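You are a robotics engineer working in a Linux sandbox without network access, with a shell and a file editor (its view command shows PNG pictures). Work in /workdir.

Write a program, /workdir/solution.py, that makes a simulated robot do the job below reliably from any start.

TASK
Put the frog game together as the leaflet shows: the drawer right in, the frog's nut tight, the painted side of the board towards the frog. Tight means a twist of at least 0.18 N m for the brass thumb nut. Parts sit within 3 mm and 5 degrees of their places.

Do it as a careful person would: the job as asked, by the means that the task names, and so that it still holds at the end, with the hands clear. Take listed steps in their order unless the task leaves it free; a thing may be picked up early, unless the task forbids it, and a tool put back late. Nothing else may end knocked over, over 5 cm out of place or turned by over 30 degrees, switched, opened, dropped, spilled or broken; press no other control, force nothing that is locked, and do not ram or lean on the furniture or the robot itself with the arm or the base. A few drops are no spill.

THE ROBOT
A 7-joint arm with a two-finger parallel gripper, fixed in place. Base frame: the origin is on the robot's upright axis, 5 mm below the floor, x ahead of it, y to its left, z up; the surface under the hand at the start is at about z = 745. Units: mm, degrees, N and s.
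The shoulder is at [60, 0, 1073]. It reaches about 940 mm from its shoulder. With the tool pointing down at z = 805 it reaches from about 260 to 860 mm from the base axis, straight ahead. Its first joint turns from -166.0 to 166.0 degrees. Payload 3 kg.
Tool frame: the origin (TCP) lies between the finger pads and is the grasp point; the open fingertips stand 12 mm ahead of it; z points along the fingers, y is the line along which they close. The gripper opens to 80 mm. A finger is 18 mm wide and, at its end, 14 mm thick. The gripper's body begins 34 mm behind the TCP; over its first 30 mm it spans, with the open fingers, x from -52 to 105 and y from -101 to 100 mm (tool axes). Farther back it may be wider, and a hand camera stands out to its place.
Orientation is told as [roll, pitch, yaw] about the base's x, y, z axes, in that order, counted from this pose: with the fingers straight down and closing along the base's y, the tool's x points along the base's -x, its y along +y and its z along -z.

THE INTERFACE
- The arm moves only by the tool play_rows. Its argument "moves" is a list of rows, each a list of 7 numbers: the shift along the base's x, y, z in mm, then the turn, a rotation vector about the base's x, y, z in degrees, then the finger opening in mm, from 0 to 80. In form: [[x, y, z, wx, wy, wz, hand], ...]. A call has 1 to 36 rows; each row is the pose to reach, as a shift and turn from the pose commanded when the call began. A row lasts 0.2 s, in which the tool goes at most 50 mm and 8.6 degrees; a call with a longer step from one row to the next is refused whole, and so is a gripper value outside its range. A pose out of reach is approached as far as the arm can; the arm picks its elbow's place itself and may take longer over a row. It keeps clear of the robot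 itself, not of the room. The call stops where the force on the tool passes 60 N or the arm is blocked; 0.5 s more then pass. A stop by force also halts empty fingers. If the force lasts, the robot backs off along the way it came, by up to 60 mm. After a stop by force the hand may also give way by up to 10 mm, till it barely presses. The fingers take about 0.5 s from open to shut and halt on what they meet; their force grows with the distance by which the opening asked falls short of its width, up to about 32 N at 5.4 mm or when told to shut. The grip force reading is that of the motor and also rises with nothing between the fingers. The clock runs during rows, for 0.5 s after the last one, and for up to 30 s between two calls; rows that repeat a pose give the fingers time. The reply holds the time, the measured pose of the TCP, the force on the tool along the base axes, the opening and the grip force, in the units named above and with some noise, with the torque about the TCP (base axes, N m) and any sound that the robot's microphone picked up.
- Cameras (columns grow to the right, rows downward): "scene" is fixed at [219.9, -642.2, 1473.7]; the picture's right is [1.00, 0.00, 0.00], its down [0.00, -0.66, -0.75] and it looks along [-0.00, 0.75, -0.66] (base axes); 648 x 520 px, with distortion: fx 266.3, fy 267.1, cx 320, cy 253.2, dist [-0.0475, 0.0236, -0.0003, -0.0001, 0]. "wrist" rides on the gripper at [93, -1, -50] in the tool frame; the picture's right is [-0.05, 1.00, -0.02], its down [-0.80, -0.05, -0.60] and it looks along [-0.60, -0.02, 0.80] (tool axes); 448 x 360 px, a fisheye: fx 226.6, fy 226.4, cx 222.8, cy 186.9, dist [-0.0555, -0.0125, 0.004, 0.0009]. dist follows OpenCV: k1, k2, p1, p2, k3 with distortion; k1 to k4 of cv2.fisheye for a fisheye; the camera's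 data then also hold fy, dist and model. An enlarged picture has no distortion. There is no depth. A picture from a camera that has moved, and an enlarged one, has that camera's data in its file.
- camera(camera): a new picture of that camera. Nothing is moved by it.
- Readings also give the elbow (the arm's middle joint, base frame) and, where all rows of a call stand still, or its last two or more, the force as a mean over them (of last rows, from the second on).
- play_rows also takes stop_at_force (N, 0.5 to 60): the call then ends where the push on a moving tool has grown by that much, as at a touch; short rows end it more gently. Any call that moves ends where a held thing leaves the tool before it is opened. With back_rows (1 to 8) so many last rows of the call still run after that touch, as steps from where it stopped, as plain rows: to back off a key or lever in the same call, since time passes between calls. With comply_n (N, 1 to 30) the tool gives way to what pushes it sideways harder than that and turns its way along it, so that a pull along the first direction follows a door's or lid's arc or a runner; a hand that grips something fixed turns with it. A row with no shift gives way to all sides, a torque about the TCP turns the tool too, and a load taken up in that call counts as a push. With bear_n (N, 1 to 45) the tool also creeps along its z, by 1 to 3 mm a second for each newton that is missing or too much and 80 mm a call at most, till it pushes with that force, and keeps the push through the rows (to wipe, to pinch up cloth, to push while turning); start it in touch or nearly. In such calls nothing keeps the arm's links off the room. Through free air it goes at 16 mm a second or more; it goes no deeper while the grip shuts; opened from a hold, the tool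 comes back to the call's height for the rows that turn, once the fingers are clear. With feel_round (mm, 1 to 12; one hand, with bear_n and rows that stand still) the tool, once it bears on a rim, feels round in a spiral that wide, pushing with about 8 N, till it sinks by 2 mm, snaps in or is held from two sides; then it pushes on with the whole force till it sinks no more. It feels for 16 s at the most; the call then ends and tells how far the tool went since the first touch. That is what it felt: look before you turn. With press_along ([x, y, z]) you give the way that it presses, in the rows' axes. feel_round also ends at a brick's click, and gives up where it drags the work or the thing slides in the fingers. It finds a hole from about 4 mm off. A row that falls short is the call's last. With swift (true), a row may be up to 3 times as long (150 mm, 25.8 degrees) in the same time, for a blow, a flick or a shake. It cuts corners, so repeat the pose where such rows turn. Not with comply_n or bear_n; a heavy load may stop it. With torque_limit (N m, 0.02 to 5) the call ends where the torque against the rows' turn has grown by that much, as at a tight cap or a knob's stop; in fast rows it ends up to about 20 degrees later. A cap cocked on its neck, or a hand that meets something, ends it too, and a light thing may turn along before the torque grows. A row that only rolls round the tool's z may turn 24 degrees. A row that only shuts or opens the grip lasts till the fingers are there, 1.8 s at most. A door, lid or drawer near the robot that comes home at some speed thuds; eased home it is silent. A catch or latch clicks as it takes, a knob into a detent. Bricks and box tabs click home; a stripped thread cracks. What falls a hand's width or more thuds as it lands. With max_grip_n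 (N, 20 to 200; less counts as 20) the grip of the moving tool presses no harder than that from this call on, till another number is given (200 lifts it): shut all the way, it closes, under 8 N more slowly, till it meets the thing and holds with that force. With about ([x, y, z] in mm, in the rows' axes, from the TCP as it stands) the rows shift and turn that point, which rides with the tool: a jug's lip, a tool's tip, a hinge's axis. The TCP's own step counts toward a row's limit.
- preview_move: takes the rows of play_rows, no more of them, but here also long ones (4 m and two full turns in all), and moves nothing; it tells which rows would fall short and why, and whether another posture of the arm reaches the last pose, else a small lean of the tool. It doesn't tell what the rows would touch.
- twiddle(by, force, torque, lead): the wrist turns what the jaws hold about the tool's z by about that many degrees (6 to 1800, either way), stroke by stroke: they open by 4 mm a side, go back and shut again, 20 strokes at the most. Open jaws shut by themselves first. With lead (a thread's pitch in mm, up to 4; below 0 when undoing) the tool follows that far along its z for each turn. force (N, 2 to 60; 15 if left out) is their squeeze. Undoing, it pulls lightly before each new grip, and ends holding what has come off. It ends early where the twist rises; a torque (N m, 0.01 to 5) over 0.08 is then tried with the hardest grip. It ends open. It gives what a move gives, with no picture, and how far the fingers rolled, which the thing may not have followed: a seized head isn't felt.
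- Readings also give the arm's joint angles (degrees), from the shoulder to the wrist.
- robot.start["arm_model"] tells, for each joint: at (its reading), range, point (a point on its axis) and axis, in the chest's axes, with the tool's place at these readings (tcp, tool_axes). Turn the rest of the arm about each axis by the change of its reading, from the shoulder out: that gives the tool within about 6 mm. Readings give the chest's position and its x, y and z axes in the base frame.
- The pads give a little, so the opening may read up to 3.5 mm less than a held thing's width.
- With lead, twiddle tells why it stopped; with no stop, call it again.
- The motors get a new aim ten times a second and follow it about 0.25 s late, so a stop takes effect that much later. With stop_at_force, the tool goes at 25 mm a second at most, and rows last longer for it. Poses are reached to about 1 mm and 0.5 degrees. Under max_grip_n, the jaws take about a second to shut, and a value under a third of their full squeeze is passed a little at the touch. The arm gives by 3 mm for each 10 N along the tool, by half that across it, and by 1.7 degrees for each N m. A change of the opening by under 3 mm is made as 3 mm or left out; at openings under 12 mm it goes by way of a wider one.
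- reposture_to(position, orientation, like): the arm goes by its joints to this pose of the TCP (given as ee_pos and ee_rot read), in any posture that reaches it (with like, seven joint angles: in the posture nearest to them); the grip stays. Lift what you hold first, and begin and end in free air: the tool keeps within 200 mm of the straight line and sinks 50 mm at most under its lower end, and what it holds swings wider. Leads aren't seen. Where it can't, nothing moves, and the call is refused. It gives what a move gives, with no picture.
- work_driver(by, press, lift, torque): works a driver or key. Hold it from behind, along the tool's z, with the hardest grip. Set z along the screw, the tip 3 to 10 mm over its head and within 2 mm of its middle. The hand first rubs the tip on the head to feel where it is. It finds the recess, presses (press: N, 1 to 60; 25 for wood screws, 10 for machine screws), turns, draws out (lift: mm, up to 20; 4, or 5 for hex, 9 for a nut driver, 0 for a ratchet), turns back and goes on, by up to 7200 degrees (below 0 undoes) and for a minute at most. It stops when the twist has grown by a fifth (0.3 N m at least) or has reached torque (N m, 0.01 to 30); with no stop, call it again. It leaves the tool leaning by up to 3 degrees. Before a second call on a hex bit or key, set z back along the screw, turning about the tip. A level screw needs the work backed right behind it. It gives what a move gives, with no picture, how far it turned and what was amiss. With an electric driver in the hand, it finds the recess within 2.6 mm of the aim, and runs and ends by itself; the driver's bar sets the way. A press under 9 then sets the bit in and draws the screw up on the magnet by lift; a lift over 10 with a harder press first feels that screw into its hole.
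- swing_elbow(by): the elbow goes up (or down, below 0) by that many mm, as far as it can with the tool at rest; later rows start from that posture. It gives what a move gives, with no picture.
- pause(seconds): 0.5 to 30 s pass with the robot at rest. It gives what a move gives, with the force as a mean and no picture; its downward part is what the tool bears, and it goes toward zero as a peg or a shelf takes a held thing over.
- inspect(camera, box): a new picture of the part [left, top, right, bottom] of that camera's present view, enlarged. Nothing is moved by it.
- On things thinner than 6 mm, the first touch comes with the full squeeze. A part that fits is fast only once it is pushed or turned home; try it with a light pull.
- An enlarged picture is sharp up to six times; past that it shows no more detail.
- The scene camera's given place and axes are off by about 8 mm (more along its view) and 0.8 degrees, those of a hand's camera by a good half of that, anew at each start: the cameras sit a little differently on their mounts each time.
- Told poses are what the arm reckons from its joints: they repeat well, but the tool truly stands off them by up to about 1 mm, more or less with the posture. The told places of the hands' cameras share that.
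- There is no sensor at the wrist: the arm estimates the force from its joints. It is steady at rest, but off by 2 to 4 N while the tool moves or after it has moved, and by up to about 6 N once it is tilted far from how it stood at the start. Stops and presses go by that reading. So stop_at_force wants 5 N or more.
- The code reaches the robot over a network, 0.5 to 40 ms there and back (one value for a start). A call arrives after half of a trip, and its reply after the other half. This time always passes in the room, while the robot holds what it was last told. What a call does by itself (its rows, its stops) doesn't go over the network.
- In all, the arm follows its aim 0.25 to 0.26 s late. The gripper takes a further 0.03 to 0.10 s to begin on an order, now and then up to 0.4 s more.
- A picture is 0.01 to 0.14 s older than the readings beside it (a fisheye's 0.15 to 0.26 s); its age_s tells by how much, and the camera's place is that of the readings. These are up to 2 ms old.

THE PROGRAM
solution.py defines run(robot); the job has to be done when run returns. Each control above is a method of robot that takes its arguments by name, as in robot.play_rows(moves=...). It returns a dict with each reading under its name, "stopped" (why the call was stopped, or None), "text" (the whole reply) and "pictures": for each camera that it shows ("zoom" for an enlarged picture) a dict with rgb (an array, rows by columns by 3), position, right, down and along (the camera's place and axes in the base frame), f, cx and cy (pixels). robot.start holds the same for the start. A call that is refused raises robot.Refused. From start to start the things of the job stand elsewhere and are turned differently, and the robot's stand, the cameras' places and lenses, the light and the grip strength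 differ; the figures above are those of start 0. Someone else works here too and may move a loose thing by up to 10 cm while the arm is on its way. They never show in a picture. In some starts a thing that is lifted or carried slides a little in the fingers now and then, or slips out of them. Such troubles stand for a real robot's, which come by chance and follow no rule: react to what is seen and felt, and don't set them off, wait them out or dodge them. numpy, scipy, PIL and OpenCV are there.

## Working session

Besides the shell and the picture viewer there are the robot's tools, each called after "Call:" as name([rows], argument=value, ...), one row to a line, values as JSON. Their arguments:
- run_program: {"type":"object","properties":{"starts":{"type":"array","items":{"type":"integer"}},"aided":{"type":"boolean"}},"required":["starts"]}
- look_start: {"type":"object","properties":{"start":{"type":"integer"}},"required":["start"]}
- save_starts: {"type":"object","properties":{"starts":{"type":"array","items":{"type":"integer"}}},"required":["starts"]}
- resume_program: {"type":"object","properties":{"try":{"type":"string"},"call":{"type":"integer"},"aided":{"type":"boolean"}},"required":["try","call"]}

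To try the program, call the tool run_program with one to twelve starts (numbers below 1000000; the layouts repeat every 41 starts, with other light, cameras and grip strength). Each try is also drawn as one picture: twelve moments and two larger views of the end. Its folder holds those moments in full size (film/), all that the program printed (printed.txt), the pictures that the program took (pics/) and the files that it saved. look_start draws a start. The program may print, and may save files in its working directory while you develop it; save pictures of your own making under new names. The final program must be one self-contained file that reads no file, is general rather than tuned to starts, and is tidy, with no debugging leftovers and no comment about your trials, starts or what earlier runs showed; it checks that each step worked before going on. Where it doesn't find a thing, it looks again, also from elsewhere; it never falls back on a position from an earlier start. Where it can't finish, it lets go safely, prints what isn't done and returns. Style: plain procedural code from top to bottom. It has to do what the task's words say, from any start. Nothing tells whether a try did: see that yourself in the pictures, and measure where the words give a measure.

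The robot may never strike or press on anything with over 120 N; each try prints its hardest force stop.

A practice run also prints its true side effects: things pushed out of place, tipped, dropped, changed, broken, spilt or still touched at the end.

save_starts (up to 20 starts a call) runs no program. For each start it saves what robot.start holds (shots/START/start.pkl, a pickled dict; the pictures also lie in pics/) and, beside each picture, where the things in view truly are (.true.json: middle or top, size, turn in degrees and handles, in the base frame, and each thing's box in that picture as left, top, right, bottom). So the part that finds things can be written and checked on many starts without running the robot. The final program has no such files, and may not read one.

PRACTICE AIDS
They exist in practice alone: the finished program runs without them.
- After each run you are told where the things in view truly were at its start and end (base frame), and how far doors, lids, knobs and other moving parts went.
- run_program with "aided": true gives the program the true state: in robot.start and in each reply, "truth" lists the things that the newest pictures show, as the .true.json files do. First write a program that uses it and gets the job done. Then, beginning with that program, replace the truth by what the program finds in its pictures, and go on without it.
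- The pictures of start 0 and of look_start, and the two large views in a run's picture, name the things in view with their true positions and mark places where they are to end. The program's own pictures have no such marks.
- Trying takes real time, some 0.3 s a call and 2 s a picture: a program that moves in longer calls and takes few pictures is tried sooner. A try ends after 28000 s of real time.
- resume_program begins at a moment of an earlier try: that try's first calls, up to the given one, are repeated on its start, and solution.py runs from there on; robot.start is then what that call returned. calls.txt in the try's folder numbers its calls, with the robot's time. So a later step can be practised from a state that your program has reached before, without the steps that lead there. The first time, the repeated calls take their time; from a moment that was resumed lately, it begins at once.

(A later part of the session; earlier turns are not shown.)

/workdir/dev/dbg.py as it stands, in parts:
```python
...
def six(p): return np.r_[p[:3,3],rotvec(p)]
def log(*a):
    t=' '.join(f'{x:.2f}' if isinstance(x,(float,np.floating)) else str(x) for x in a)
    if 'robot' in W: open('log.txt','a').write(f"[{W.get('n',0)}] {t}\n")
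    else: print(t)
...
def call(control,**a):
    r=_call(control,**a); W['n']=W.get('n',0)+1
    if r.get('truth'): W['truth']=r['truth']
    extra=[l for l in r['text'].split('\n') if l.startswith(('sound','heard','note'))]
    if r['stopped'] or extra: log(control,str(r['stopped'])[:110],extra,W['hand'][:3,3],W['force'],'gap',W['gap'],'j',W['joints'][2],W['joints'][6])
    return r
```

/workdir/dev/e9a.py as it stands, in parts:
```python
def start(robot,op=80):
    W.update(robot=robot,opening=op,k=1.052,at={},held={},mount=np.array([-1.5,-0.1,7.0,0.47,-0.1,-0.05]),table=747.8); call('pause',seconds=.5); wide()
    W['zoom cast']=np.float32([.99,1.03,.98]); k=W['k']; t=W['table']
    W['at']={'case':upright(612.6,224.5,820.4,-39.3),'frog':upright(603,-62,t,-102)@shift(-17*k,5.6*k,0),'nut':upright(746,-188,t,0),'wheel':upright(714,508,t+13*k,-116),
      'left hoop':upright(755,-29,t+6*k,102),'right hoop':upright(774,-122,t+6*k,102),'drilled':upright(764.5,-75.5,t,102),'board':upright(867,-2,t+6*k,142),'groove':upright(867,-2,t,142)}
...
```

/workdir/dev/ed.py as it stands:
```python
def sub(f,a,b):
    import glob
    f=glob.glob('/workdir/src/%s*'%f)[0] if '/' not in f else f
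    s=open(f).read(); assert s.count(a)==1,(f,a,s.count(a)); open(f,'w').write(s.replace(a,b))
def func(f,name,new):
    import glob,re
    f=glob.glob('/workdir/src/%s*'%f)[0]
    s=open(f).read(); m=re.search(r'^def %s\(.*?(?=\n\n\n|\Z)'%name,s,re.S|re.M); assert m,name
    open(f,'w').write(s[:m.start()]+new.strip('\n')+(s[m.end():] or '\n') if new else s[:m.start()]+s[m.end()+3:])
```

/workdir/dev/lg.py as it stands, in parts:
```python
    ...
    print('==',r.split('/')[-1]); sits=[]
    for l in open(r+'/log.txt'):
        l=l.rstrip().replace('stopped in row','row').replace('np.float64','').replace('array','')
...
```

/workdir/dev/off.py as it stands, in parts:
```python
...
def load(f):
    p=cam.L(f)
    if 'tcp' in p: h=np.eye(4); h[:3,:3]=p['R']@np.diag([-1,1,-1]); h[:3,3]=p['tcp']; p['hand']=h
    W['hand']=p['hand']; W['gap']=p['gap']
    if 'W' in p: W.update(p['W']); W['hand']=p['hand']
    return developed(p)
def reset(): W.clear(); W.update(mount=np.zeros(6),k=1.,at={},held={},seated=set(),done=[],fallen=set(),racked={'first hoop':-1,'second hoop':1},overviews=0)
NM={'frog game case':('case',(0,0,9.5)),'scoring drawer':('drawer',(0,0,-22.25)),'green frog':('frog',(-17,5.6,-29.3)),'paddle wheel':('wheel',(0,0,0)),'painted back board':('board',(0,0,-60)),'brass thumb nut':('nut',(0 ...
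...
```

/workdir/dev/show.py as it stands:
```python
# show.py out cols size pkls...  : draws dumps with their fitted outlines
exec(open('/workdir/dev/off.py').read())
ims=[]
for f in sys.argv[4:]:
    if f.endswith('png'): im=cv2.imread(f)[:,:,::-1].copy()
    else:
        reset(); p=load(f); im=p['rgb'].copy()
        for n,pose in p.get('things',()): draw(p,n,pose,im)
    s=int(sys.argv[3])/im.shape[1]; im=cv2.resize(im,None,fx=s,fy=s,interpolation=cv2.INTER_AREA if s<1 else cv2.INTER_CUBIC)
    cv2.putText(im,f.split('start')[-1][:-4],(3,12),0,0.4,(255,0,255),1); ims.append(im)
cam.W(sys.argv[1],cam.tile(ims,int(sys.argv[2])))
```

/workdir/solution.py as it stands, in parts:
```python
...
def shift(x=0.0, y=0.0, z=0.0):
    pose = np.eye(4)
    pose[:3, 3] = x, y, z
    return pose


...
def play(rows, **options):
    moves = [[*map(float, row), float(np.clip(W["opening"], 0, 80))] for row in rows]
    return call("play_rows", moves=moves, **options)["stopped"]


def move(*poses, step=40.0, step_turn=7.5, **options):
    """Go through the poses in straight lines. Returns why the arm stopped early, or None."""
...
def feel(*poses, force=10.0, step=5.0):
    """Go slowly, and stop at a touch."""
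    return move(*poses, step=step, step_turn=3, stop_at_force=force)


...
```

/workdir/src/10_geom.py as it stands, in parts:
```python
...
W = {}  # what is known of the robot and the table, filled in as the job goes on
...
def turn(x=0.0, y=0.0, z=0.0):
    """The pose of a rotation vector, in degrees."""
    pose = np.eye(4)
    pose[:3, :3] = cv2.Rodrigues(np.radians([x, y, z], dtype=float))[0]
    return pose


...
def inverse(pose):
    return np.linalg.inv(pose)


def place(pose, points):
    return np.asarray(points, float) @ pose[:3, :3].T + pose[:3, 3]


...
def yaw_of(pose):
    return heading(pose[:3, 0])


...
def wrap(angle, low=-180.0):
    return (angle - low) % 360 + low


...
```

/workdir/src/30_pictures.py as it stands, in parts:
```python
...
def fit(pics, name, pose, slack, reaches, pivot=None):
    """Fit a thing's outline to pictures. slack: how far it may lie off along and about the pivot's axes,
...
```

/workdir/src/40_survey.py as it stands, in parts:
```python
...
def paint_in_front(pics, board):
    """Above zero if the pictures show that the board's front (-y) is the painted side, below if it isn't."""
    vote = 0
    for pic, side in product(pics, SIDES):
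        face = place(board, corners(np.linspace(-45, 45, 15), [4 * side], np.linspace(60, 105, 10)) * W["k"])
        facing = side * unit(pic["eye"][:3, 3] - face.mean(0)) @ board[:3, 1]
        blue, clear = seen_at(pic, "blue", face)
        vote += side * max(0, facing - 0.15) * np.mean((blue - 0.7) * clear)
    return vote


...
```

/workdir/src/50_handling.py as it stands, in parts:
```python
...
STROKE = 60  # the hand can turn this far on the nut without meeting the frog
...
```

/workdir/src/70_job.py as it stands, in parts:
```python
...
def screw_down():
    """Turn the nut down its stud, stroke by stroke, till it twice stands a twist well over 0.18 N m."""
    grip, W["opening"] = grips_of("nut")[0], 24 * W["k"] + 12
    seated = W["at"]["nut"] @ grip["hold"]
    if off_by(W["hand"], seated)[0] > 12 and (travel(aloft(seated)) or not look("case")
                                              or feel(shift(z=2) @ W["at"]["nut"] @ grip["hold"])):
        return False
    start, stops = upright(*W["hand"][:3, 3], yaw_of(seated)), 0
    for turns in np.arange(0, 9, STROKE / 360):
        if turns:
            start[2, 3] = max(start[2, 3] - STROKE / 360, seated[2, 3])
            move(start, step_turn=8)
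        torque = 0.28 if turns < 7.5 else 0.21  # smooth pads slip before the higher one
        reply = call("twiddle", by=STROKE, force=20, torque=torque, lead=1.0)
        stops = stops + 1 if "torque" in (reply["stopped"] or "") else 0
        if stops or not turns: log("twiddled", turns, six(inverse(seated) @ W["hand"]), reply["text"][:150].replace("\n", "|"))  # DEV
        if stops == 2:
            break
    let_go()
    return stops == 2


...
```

View /tmp/a.png

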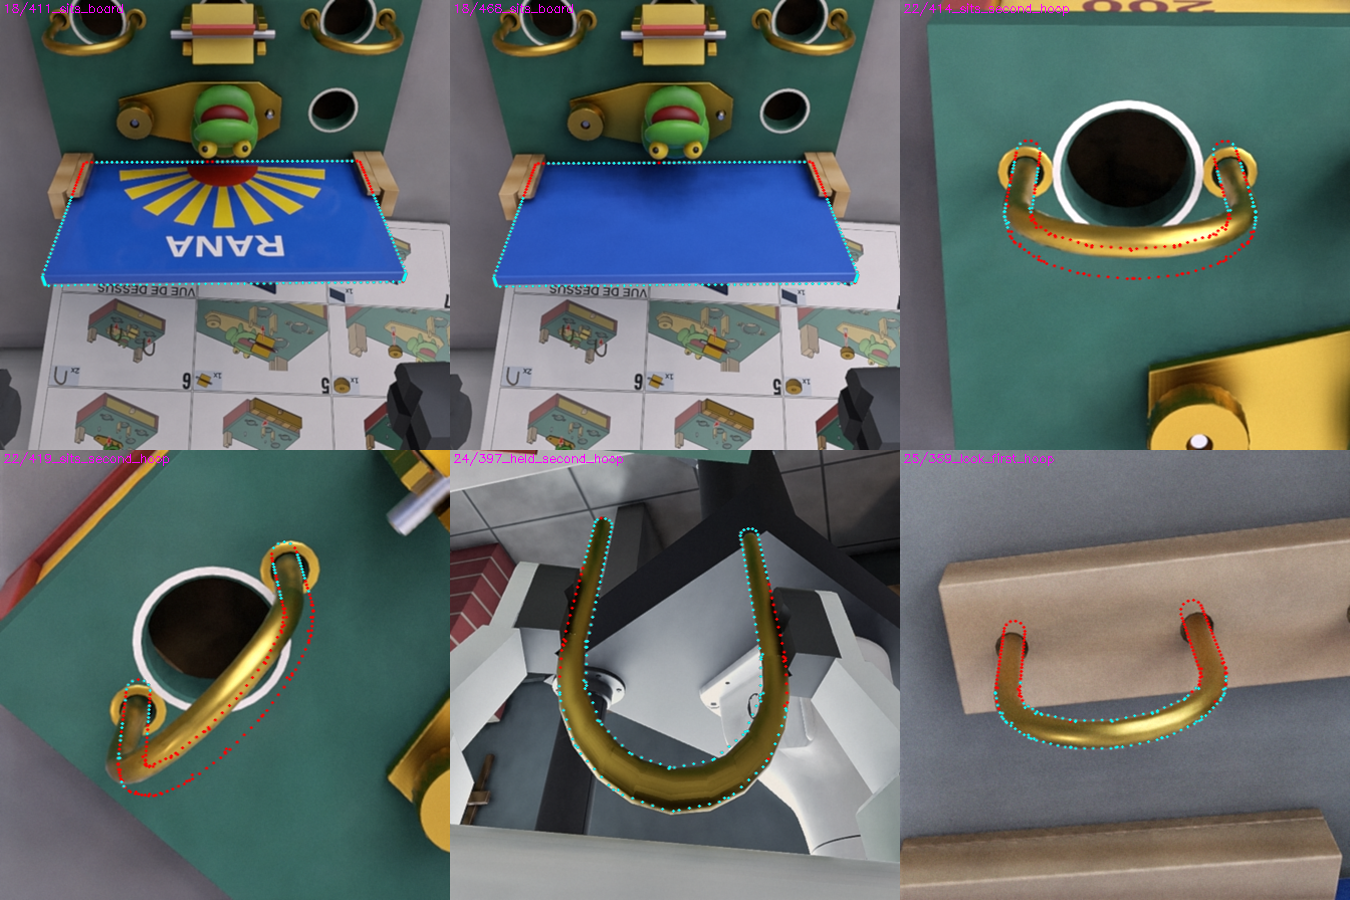

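```bash
cd /workdir && python3 - <<'P'
exec(open('/workdir/dev/ed.py').read())
sub('40',"(blue - 0.7)","(blue - 0.85)")
sub('70',"by=STROKE, force=20,","by=STROKE, force=60,")
P
cat > /tmp/t.py <<'P'
exec(open('/workdir/dev/off.py').read())
import re
for r in sorted(glob.glob('runs/022_*')):
    o=[]
    for n in ('first_hoop','second_hoop'):
        fs=sorted(glob.glob(f'{r}/*_sits_{n}.pkl'))
        if not fs: continue
        reset(); ps=[load(f) for f in fs[:3]]; nm=n.replace('_',' '); seat=W['at'][nm]
        pose,q=max((fit(ps,nm,seat@turn(x=a),(.5,.5,.03,5,.02,.5),(3,1.5,1),seat) for a in(-5,0,5)),key=lambda f:f[1])
        o.append(f"{six(inverse(seat)@pose)[[0,1,3]].round(1)} q{q:.2f}")
    print(r[-2:],f"k{W['k']:.2f}",*o)
for nm in ('frog','nut','first hoop','second hoop'):
    print(nm)
    for r in sorted(glob.glob('runs/022_*')):
        L=open(r+'/log.txt').read(); o=[]
        for m in re.finditer(r'\[(\d+)\] lowered %s \(.*?\) \[(.*)\]'%nm,L):
            v=np.array(m[2].split(),float); f=max((f for f in glob.glob(r+'/*look_case.pkl') if int(f.split('/')[-1].split('_')[0])<int(m[1])),key=lambda f:int(f.split('/')[-1].split('_')[0]))
            w=pickle.load(open(f,'rb'))['W']; hy=yaw_of(inverse(w['held'][nm])); d=place(turn(z=-hy),v[:3]); o.append(f"({d[0]:.1f},{d[1]:.1f}:{v[2]/w['k']:.0f})")
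        if o: print(' ',r[-2:],f"hy{wrap(yaw_of(w['hand'])-yaw_of(w['at']['case'])):.0f}",*o)
P
python3 /tmp/t.py
```

```text
15 k0.99 [-0.4  0.2  0. ] q0.72 [-0.2  0.3 -0.1] q0.67
17 k1.03 [-0.2  0.2 -0. ] q0.69 [-0.  -0.2  0.1] q0.70
18 k0.99 [-0.1 -0.2 -0.1] q0.73 [-0.2 -0.   0. ] q0.74
19 k0.99 [ 0.4 -0.2  0.1] q0.74 [-0.2  0.4  0.1] q0.69
20 k1.07 [-0.6  0.2 -0.2] q0.74 [-0.2  0.3 -0.1] q0.69
21 k1.07
22 k1.03 [ 0.  -0.1 -0. ] q0.69 [-0.3 -0.3 -5.6] q0.60
23 k1.03
24 k0.94 [ 0.7 -0.3 -0.2] q0.68 [ 0.3 -0.2 -0.3] q0.73
25 k1.02 [-0.5  0.4 -0.1] q0.73 [-0.2  0.2 -0.1] q0.74
26 k1.02
27 k1.02
frog
  15 hy-89 (1.0,0.3:1)
  17 hy-90 (1.2,-0.5:-0)
  18 hy-89 (0.5,-0.4:-0)
  19 hy-90 (-0.2,0.4:-0)
  20 hy-90 (-0.6,-0.3:-0)
  21 hy-90 (0.8,-0.2:0)
  22 hy89 (0.9,0.3:-0)
  23 hy-88 (0.2,0.1:0)
  24 hy-89 (0.4,-0.3:-0)
  25 hy-89 (0.2,-0.3:0)
  26 hy90 (0.9,0.0:-0)
nut
  15 hy-150 (0.4,0.4:7)
  17 hy-149 (0.2,-0.9:14) (-0.3,-0.6:14) (1.6,-0.7:14) (-1.3,-0.2:8)
  18 hy-150 (1.3,0.1:7)
  19 hy-150 (0.8,0.2:5)
  20 hy-150 (-0.1,-0.1:5)
  21 hy30 (0.2,-0.4:11) (-0.1,0.0:11) (1.8,0.2:6)
  22 hy-150 (0.3,0.1:11) (0.4,-0.2:7)
  23 hy-149 (-0.1,-0.3:11) (0.0,-0.2:11) (2.5,-0.1:9) (-1.2,-0.3:10) (-0.3,1.4:11) (-0.1,-1.3:10) (2.7,-0.4:10) (-2.4,0.2:10) (0.6,-0.3:6)
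  24 hy-150 (0.6,-0.4:10) (0.7,0.3:5)
  25 hy-150 (0.0,-0.0:6)
  26 hy-150 (1.6,-0.6:10) (-0.2,0.5:12) (1.5,0.2:4)
first hoop
  15 hy-90 (-0.1,-0.2:0)
  17 hy-90 (-0.2,-0.1:1)
  18 hy91 (0.2,-0.1:1)
  19 hy90 (-0.1,0.6:0)
  20 hy-92 (-0.0,-0.4:0)
  22 hy91 (-0.0,0.3:0)
  24 hy-180 (0.4,-0.3:2)
  25 hy-91 (-0.3,-0.5:0)
second hoop
  15 hy-89 (-0.4,0.0:0)
  17 hy90 (0.1,0.1:1)
  18 hy90 (0.3,-0.1:1)
  19 hy-89 (0.1,0.5:0)
  20 hy-91 (-0.3,-0.4:0)
  22 hy91 (0.6,-0.3:10) (0.1,-0.1:9) (1.1,-0.4:11) (-0.6,0.4:1)
  24 hy-87 (0.6,0.3:9) (-0.3,0.0:8) (1.3,0.1:11) (-0.5,-0.2:9) (-0.7,0.4:7) (-0.6,0.0:9) (2.5,0.5:12) (-1.8,-0.7:11) (0.7,-0.2:10) (-0.1,0.5:9) (-0.1,0.2:0)
  25 hy-92 (-0.1,-0.6:9) (-0.3,-0.1:0)
```

```bash
cd /workdir && cat > /tmp/t.py <<'P'
exec(open('/workdir/dev/off.py').read())
import re
num=lambda f:int(f.split('/')[-1].split('_')[0])
for r in sorted(glob.glob('runs/022_*')):
    L=open(r+'/log.txt').read(); s=0; o=[]
    for l in L.split('\n'):
        if 'grip nut' in l: s=0
        if 'held_nut' in l: s+=float(l.split('[')[2].split()[0])
        if 'lowered nut' in l: o.append(f'{s:.1f}')
    print(r[-2:],'nut corr',*o)
for r in (15,17,18,22,24,25):
    o=[]
    for f in sorted(glob.glob(f'runs/022_start{r}/*held_second_hoop.pkl'),key=num)[:9]:
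        reset(); p=load(f); n='second hoop'; h=W['hand']
        pose,q=fit([p],n,p['things'][0][1],(3,.5,3,.3,5,3),(3,1.5,1,1),h); rel=inverse(h)@pose
        o.append(f"[foot {rel[0,3]:.1f} {rel[1,3]:.1f} {rel[2,3]+64.8*W['k']-28:.1f} tilt {np.degrees(rel[0,2]):.1f} yaw {wrap(2*yaw_of(rel)-180)/2:.1f} q{q:.2f}|{(inverse(h)@p['things'][0][1])[0,3]:.1f}]")
    print(r,*o,sep='\n   ')
P
python3 /tmp/t.py
```

```text
15 nut corr 0.4
17 nut corr -1.5 -2.0 -1.2 0.4
18 nut corr 1.1
19 nut corr 0.3
20 nut corr 1.7
21 nut corr 1.5 1.6 1.5
22 nut corr 0.5 -0.2
23 nut corr 2.3 2.1 2.5 3.4 3.9 3.9 4.5 4.6 -0.2
24 nut corr 0.8 0.2
25 nut corr -0.0
26 nut corr 1.1 1.9 1.3
27 nut corr
15
   [foot 0.8 -0.0 0.3 tilt -1.0 yaw -0.4 q0.83|0.4]
   [foot -0.3 0.6 0.0 tilt 0.9 yaw -1.3 q0.70|0.2]
17
   [foot -16.1 0.2 3.4 tilt 23.4 yaw 0.1 q0.91|-15.5]
   [foot -16.2 0.1 3.1 tilt 23.1 yaw -0.4 q0.86|-15.9]
18
   [foot -0.8 -0.3 0.9 tilt -0.6 yaw 0.8 q0.84|-0.6]
   [foot -0.9 -0.1 1.0 tilt -0.5 yaw -0.9 q0.81|-0.7]
22
   [foot -0.2 0.1 0.6 tilt -1.0 yaw 0.6 q0.83|-0.1]
   [foot -0.2 0.1 0.5 tilt -0.9 yaw -0.7 q0.78|-0.5]
   [foot -0.4 -0.3 0.5 tilt -0.9 yaw 0.1 q0.77|-0.9]
   [foot -0.5 -0.1 0.5 tilt -0.4 yaw -0.2 q0.74|-0.8]
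   [foot -0.3 0.1 0.6 tilt -1.2 yaw -0.2 q0.79|-0.9]
24
   [foot -0.2 0.3 0.7 tilt -1.1 yaw 0.8 q0.85|-0.1]
   [foot -0.4 -0.2 0.9 tilt -1.3 yaw 0.2 q0.77|-0.3]
   [foot -0.6 -0.1 0.7 tilt -1.1 yaw -0.3 q0.74|-0.9]
   [foot 0.2 0.2 0.9 tilt -1.9 yaw 0.2 q0.77|-0.9]
   [foot 0.0 -0.0 0.9 tilt -1.9 yaw 0.3 q0.79|-0.7]
   [foot 0.2 0.2 0.9 tilt -1.8 yaw 0.2 q0.76|-0.9]
   [foot 0.1 0.3 1.0 tilt -1.8 yaw 0.5 q0.78|-0.8]
   [foot 0.2 -0.3 0.7 tilt -2.1 yaw 0.1 q0.76|-0.9]
   [foot 0.7 -0.3 0.9 tilt -2.3 yaw 0.1 q0.76|-0.4]
25
   [foot -0.1 -0.2 -0.1 tilt -1.4 yaw 1.1 q0.81|-0.4]
   [foot -0.5 0.0 0.2 tilt -1.0 yaw 0.6 q0.71|-0.5]
   [foot -0.8 -0.2 -0.2 tilt -0.3 yaw 0.6 q0.73|-0.9]
```

```bash
cd /workdir; cat src/*.py dev/dbg.py > solution.py; cat >> solution.py <<'P'
def run(robot):
    W.update(robot=robot,opening=0); call('pause',seconds=.5); h=W['hand']
    def short(r): return '|'.join(l for l in r['text'].split('\n') if not l.startswith(('joint','elbow','chest','ee_','mean f')))
    print(W['force'])
    r=call('play_rows',moves=[[0]*7]*2,bear_n=12,feel_round=3); print(six(inverse(h)@W['hand']),short(r))
    r=call('pause',seconds=.5); print(six(inverse(h)@W['hand']),short(r))
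    s=feel(shift(z=-8)@W['hand'],force=8,step=2.5); print(six(inverse(h)@W['hand']),s,W['force'])
    W['opening']=W['gap']+9; play([np.zeros(6)]*2); print(six(inverse(h)@W['hand']),W['force']); move(shift(z=60)@W['hand'],step=8)
P
```

```text
(no output)
```

Call:
resume_program(try="022_start24", call=410)

```text
start 24: the program ran to its end; ended at 996 s after 6 calls; force stops 0; side effects: none; picture: runs/024_start24/film.png
truly, at the start (base frame, mm): frog game case middle [209.0, 445.0, 802.0], turned -33.0 degrees; scoring drawer middle [39.0, 660.0, 767.0], turned -72.0 degrees; green frog middle [542.0, 383.0, 774.0], turned 152.0 degrees; paddle wheel middle [300.0, 560.0, 758.0], turned 8.0 degrees; painted back board middle [619.0, 515.0, 808.0], turned 120.0 degrees; brass hoop middle [377.0, 282.0, 782.0], turned -98.0 degrees; brass hoop middle [388.0, 366.0, 782.0], turned -98.0 degrees; brass thumb nut middle [519.0, 248.0, 753.0], turned -34.0 degrees; drilled block middle [382.0, 324.0, 755.0], turned 82.0 degrees; grooved block middle [619.0, 515.0, 758.0], turned -60.0 degrees; leaflet middle [339.0, 795.0, 887.0], turned -34.0 degrees
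truly, at the end (base frame, mm): frog game case middle [221.0, 468.0, 802.0], turned -54.0 degrees; scoring drawer middle [211.0, 459.0, 776.0], turned -54.0 degrees; green frog middle [242.0, 464.0, 839.0], turned -54.0 degrees; paddle wheel middle [187.0, 442.0, 837.0], turned -53.0 degrees; painted back board middle [619.0, 515.0, 808.0], turned 120.0 degrees; brass hoop middle [142.0, 503.0, 831.0], turned -54.0 degrees; brass hoop middle [231.0, 383.0, 831.0], turned -54.0 degrees; brass thumb nut middle [270.0, 432.0, 821.0], turned 5.0 degrees; drilled block middle [383.0, 323.0, 755.0], turned 83.0 degrees; leaflet middle [339.0, 795.0, 887.0], turned -34.0 degrees; grooved block middle [619.0, 515.0, 758.0], turned -60.0 degrees
[-2.2 -1.1  0.2]
[ 0.3  -0.77 -8.31  0.01  1.2   2.2 ] time_s: 990.8|wrist_force: [-1.0, -0.4, 2.4]|wrist_torque: [-0.04, -0.23, 0.17]|finger_gap: 49.5|grasp_force: 65.2|the tool went since the first touch: [-0.5, 0.0, -8.3]|stopped in row 2: it sank and bears again, or is held from two sides; the commanded pose is now the measured one
[ 0.16 -0.8  -8.3   0.01  1.2   2.1 ] time_s: 991.8|wrist_force: [-0.8, 0.3, -0.1]|wrist_torque: [-0.08, -0.28, 0.15]|finger_gap: 49.5|grasp_force: 64.7
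[ 0.16 -0.8  -8.3   0.01  1.2   2.1 ] stopped in row 3: the force on the tool changed by as much as was asked; the commanded pose now lies on the row's line, as far along as the tool got [ 0.  -1.9  2.1]
[ 0.1  -0.88 -8.4   0.01  1.2   2.1 ] [-0.2  0.9  0.2]
```

Call:
resume_program(try="022_start23", call=195)

```text
start 23: the program ran to its end; ended at 355 s after 6 calls; force stops 0; side effects: none; picture: runs/025_start23/film.png
truly, at the start (base frame, mm): frog game case middle [467.0, 403.0, 807.0], turned -132.0 degrees; scoring drawer middle [211.0, 590.0, 767.0], turned 22.0 degrees; green frog middle [556.0, 178.0, 774.0], turned 98.0 degrees; paddle wheel middle [367.0, 726.0, 757.0], turned -95.0 degrees; painted back board middle [717.0, 290.0, 814.0], turned 141.0 degrees; brass hoop middle [648.0, 232.0, 784.0], turned 139.0 degrees; brass hoop middle [721.0, 168.0, 784.0], turned 139.0 degrees; brass thumb nut middle [740.0, 75.0, 750.0], turned 59.0 degrees
truly, at the end (base frame, mm): frog game case middle [470.0, 400.0, 807.0], turned -132.0 degrees; scoring drawer middle [460.0, 410.0, 776.0], turned -132.0 degrees; green frog middle [471.0, 375.0, 849.0], turned -132.0 degrees; painted back board middle [717.0, 290.0, 814.0], turned 141.0 degrees; brass hoop middle [648.0, 232.0, 784.0], turned 139.0 degrees; brass hoop middle [721.0, 168.0, 784.0], turned 139.0 degrees; brass thumb nut middle [442.0, 336.0, 835.0], turned 95.0 degrees; grooved block middle [717.0, 290.0, 757.0], turned -39.0 degrees; drilled block middle [685.0, 200.0, 752.0], turned -41.0 degrees; leaflet middle [637.0, 646.0, 879.0], turned -44.0 degrees
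[ 0.7 -1.2 -0.6]
[ 2.33 -0.02 -6.68  0.2  -0.1   0.2 ] time_s: 349.9|wrist_force: [0.6, -0.9, 0.6]|wrist_torque: [0.27, -0.13, 0.05]|finger_gap: 25.5|grasp_force: 40.7|the tool went since the first touch: [0.4, 2.4, -6.9]|stopped in row 2: it sank and bears again, or is held from two sides; the commanded pose is now the measured one
[ 2.33 -0.02 -6.68  0.2  -0.1   0.2 ] time_s: 350.9|wrist_force: [0.4, -1.3, 1.1]|wrist_torque: [0.27, -0.14, 0.06]|finger_gap: 25.5|grasp_force: 41.0
[ 2.33 -0.02 -6.68  0.2  -0.1   0.2 ] stopped in row 3: the force on the tool changed by as much as was asked; the commanded pose now lies on the row's line, as far along as the tool got [ 0.3 -1.4  1.1]
[ 2.33 -0.02 -6.68  0.2  -0.1   0.2 ] [ 0.3 -1.4  1. ]
```

```bash
cd /workdir; python3 dev/lg.py 022_start27 | cut -c1-140 | head -34; ls runs/022_start27/film | tail -3;  ls runs/022_start27/*lies* | head -3; python3 dev/show.py /tmp/a.png 3 450 $(ls runs/022_start27/*lies* | head -3)
```

```text
== 022_start27
[52] [1.8 2.0 3.6 0.4 0.1 0.02] 0.98 730.40 0.61 0.21 0.86 0.74 0.79 0.71 0.91
[52] room 29.05 29.05 29.05
[52] aside wheel 16 (4, ([374.3, 416.5, 743.1, 0., 0., 120.]))
[74] room 7.05 7.05 7.05
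[117] 117_look_case [0.6 3.9 -0.2 -0. 0. 0.25] 0.96
[134] play_rows row 10: the held thing left the tool; the commanded pose is now the measured one ['heard: thud'] [644.6 136.8 919.6] [0. 1.7
[134] AMISS frog
[155] again [-0.9 0.4 0.0 0. -0. -0.15] 0.86
[155] fallen frog 0.61
[165] lies frog [0.0 0.0 0.1 0.7 0.1] [533.7 65.6 761. -23.7 137.7 -79.67] 117.90
[165] aside frog 0
[165] plan frog inf None
[165] AMISS frog
[186] again [-0.2 0.0 -0. -0. -0. 0.12] 0.88
[186] fallen frog 0.75
[195] lies frog [0.0 0.0 0.0 0.7 0.1] [533.8 65.5 761.1 -23.8 137.9 -79.85] 117.95
[195] aside frog 0
[195] plan frog inf None
[195] AMISS frog
[216] again [0.0 -0.1 0.0 0. 0. -0.1] 0.87
[216] fallen frog 0.67
[226] lies frog [0.0 0.0 0.0 0.8 0.1] [533.8 65.7 761.1 -24.0 137.9 -79.85] 117.98
[226] aside frog 0
[226] plan frog inf None
[226] AMISS frog
[247] again [0.0 0.2 -0.0 0. 0. -0.02] 0.85
[247] fallen frog 0.64
[257] lies frog [0.0 0.0 0.1 0.7 0.1] [533.8 65.6 761.3 -23.3 137.6 -79.61] 117.86
[257] aside frog 0
[257] plan frog inf None
[257] AMISS frog
[278] again [-0.2 -0.0 0. -0. -0.0 0.13] 0.87
[278] fallen frog 0.76
09_514s.png
10_690s.png
11_812s.png
runs/022_start27/165_lies0_frog.pkl
runs/022_start27/165_lies1_frog.pkl
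runs/022_start27/165_lies2_frog.pkl
```

View /tmp/a.png

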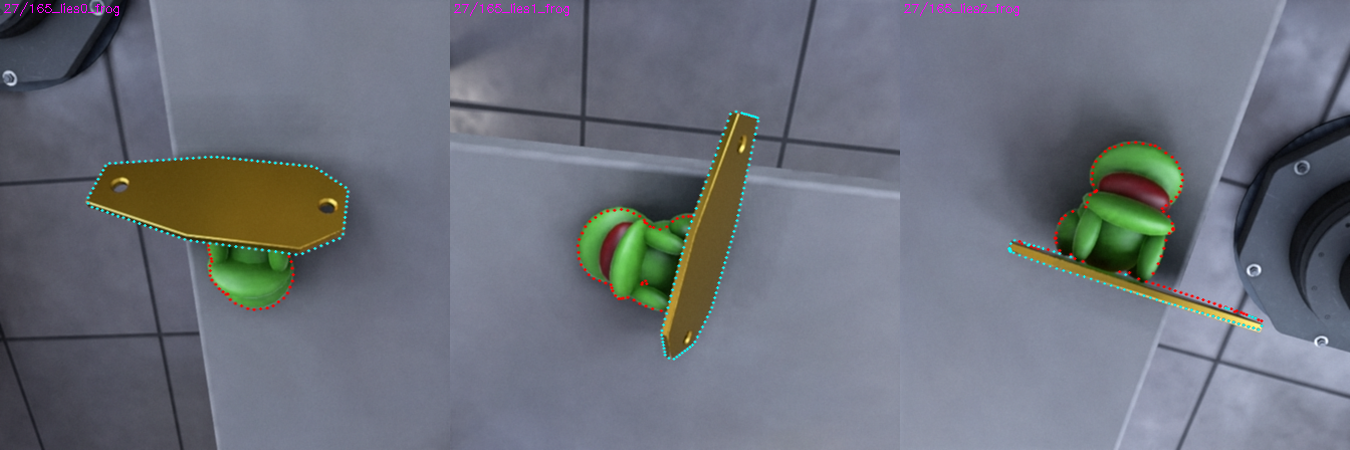

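```bash
cd /workdir && cat > /tmp/t.py <<'P'
exec(open('/workdir/dev/off.py').read())
for n in ('drawer','frog','wheel','board'):
    o=[]
    for r in sorted(glob.glob('runs/022_*')):
        for f in sorted(glob.glob(f'{r}/*_sits_{n}.pkl'))[:1]:
            d=pickle.load(open(f,'rb')); w=d['W']; v=place(inverse(w['at']['case']),[d['things'][0][1][:3,3],w['at'][n][:3,3]]); o.append('(%.1f %.1f)'%tuple((v[0]-v[1])[:2]))
    print(n,*o)
s=pickle.load(open('shots/1/start.pkl','rb')); m=s['arm_model']; print([j['range'] for j in m['joints']] if 'joints' in m else m)
P
python3 /tmp/t.py; python3 dev/show.py /tmp/a.png 2 600 runs/022_start25/161_sits_drawer.pkl runs/022_start25/197_sits_frog.pkl
```

```text
drawer (0.2 1.2) (-0.4 1.2) (-1.2 1.1) (-0.7 1.1) (0.2 1.5) (-0.4 1.1) (0.3 1.2) (-0.9 1.3) (0.5 1.1) (1.1 1.3) (0.7 1.0) (-0.0 1.3)
frog (-0.3 1.1) (-0.7 1.3) (-0.9 1.5) (-0.5 1.6) (-0.9 1.7) (-0.5 1.1) (-0.4 0.9) (-0.8 1.7) (-0.4 1.4) (-1.0 1.6) (-0.4 0.4)
wheel (0.5 -0.6) (0.7 -0.3) (0.6 -0.3) (-0.6 -0.1) (-0.3 0.6) (0.2 -0.4) (0.2 0.9) (0.1 -0.0) (-0.0 0.3)
board (1.0 -0.2) (0.0 0.1) (0.6 0.3) (-0.5 -0.4) (1.0 -0.1) (0.3 0.0) (0.5 0.1)
{'at': [49.43, -15.72, 1.46, 129.2, 0.41, 66.51, 50.61], 'range': [[-164.0, 164.0], [-99.0, 99.0], [-164.0, 164.0], [6.0, 174.0], [-164.0, 164.0], [-33.0, 179.0], [-209.0, 119.0]], 'point': [[60.0, 0.0, 0.0], [60.0, 0.0, 0.0], [4.3, -65.0, 304.2], [54.4, -3.4, 326.5], [297.9, 294.9, 249.1], [297.9, 294.9, 249.1], [353.7, 362.9, 142.1]], 'axis': [[0.0, 0.0, 1.0], [-0.7596, 0.6504, 0.0], [-0.1762, -0.2058, 0.9626], [-0.7754, 0.6315, -0.0069], [0.5813, 0.7094, -0.3986], [-0.7736, 0.6337, -0.0003], [0.0002, -0.0002, -1.0]], 'slides': [False, False, False, False, False, False, False], 'tcp': [353.8, 362.9, 42.1], 'tool_axes': [[-1.0, -0.0011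, -0.0002], [-0.0011, 1.0, -0.0002], [0.0002, -0.0002, -1.0]]}
```

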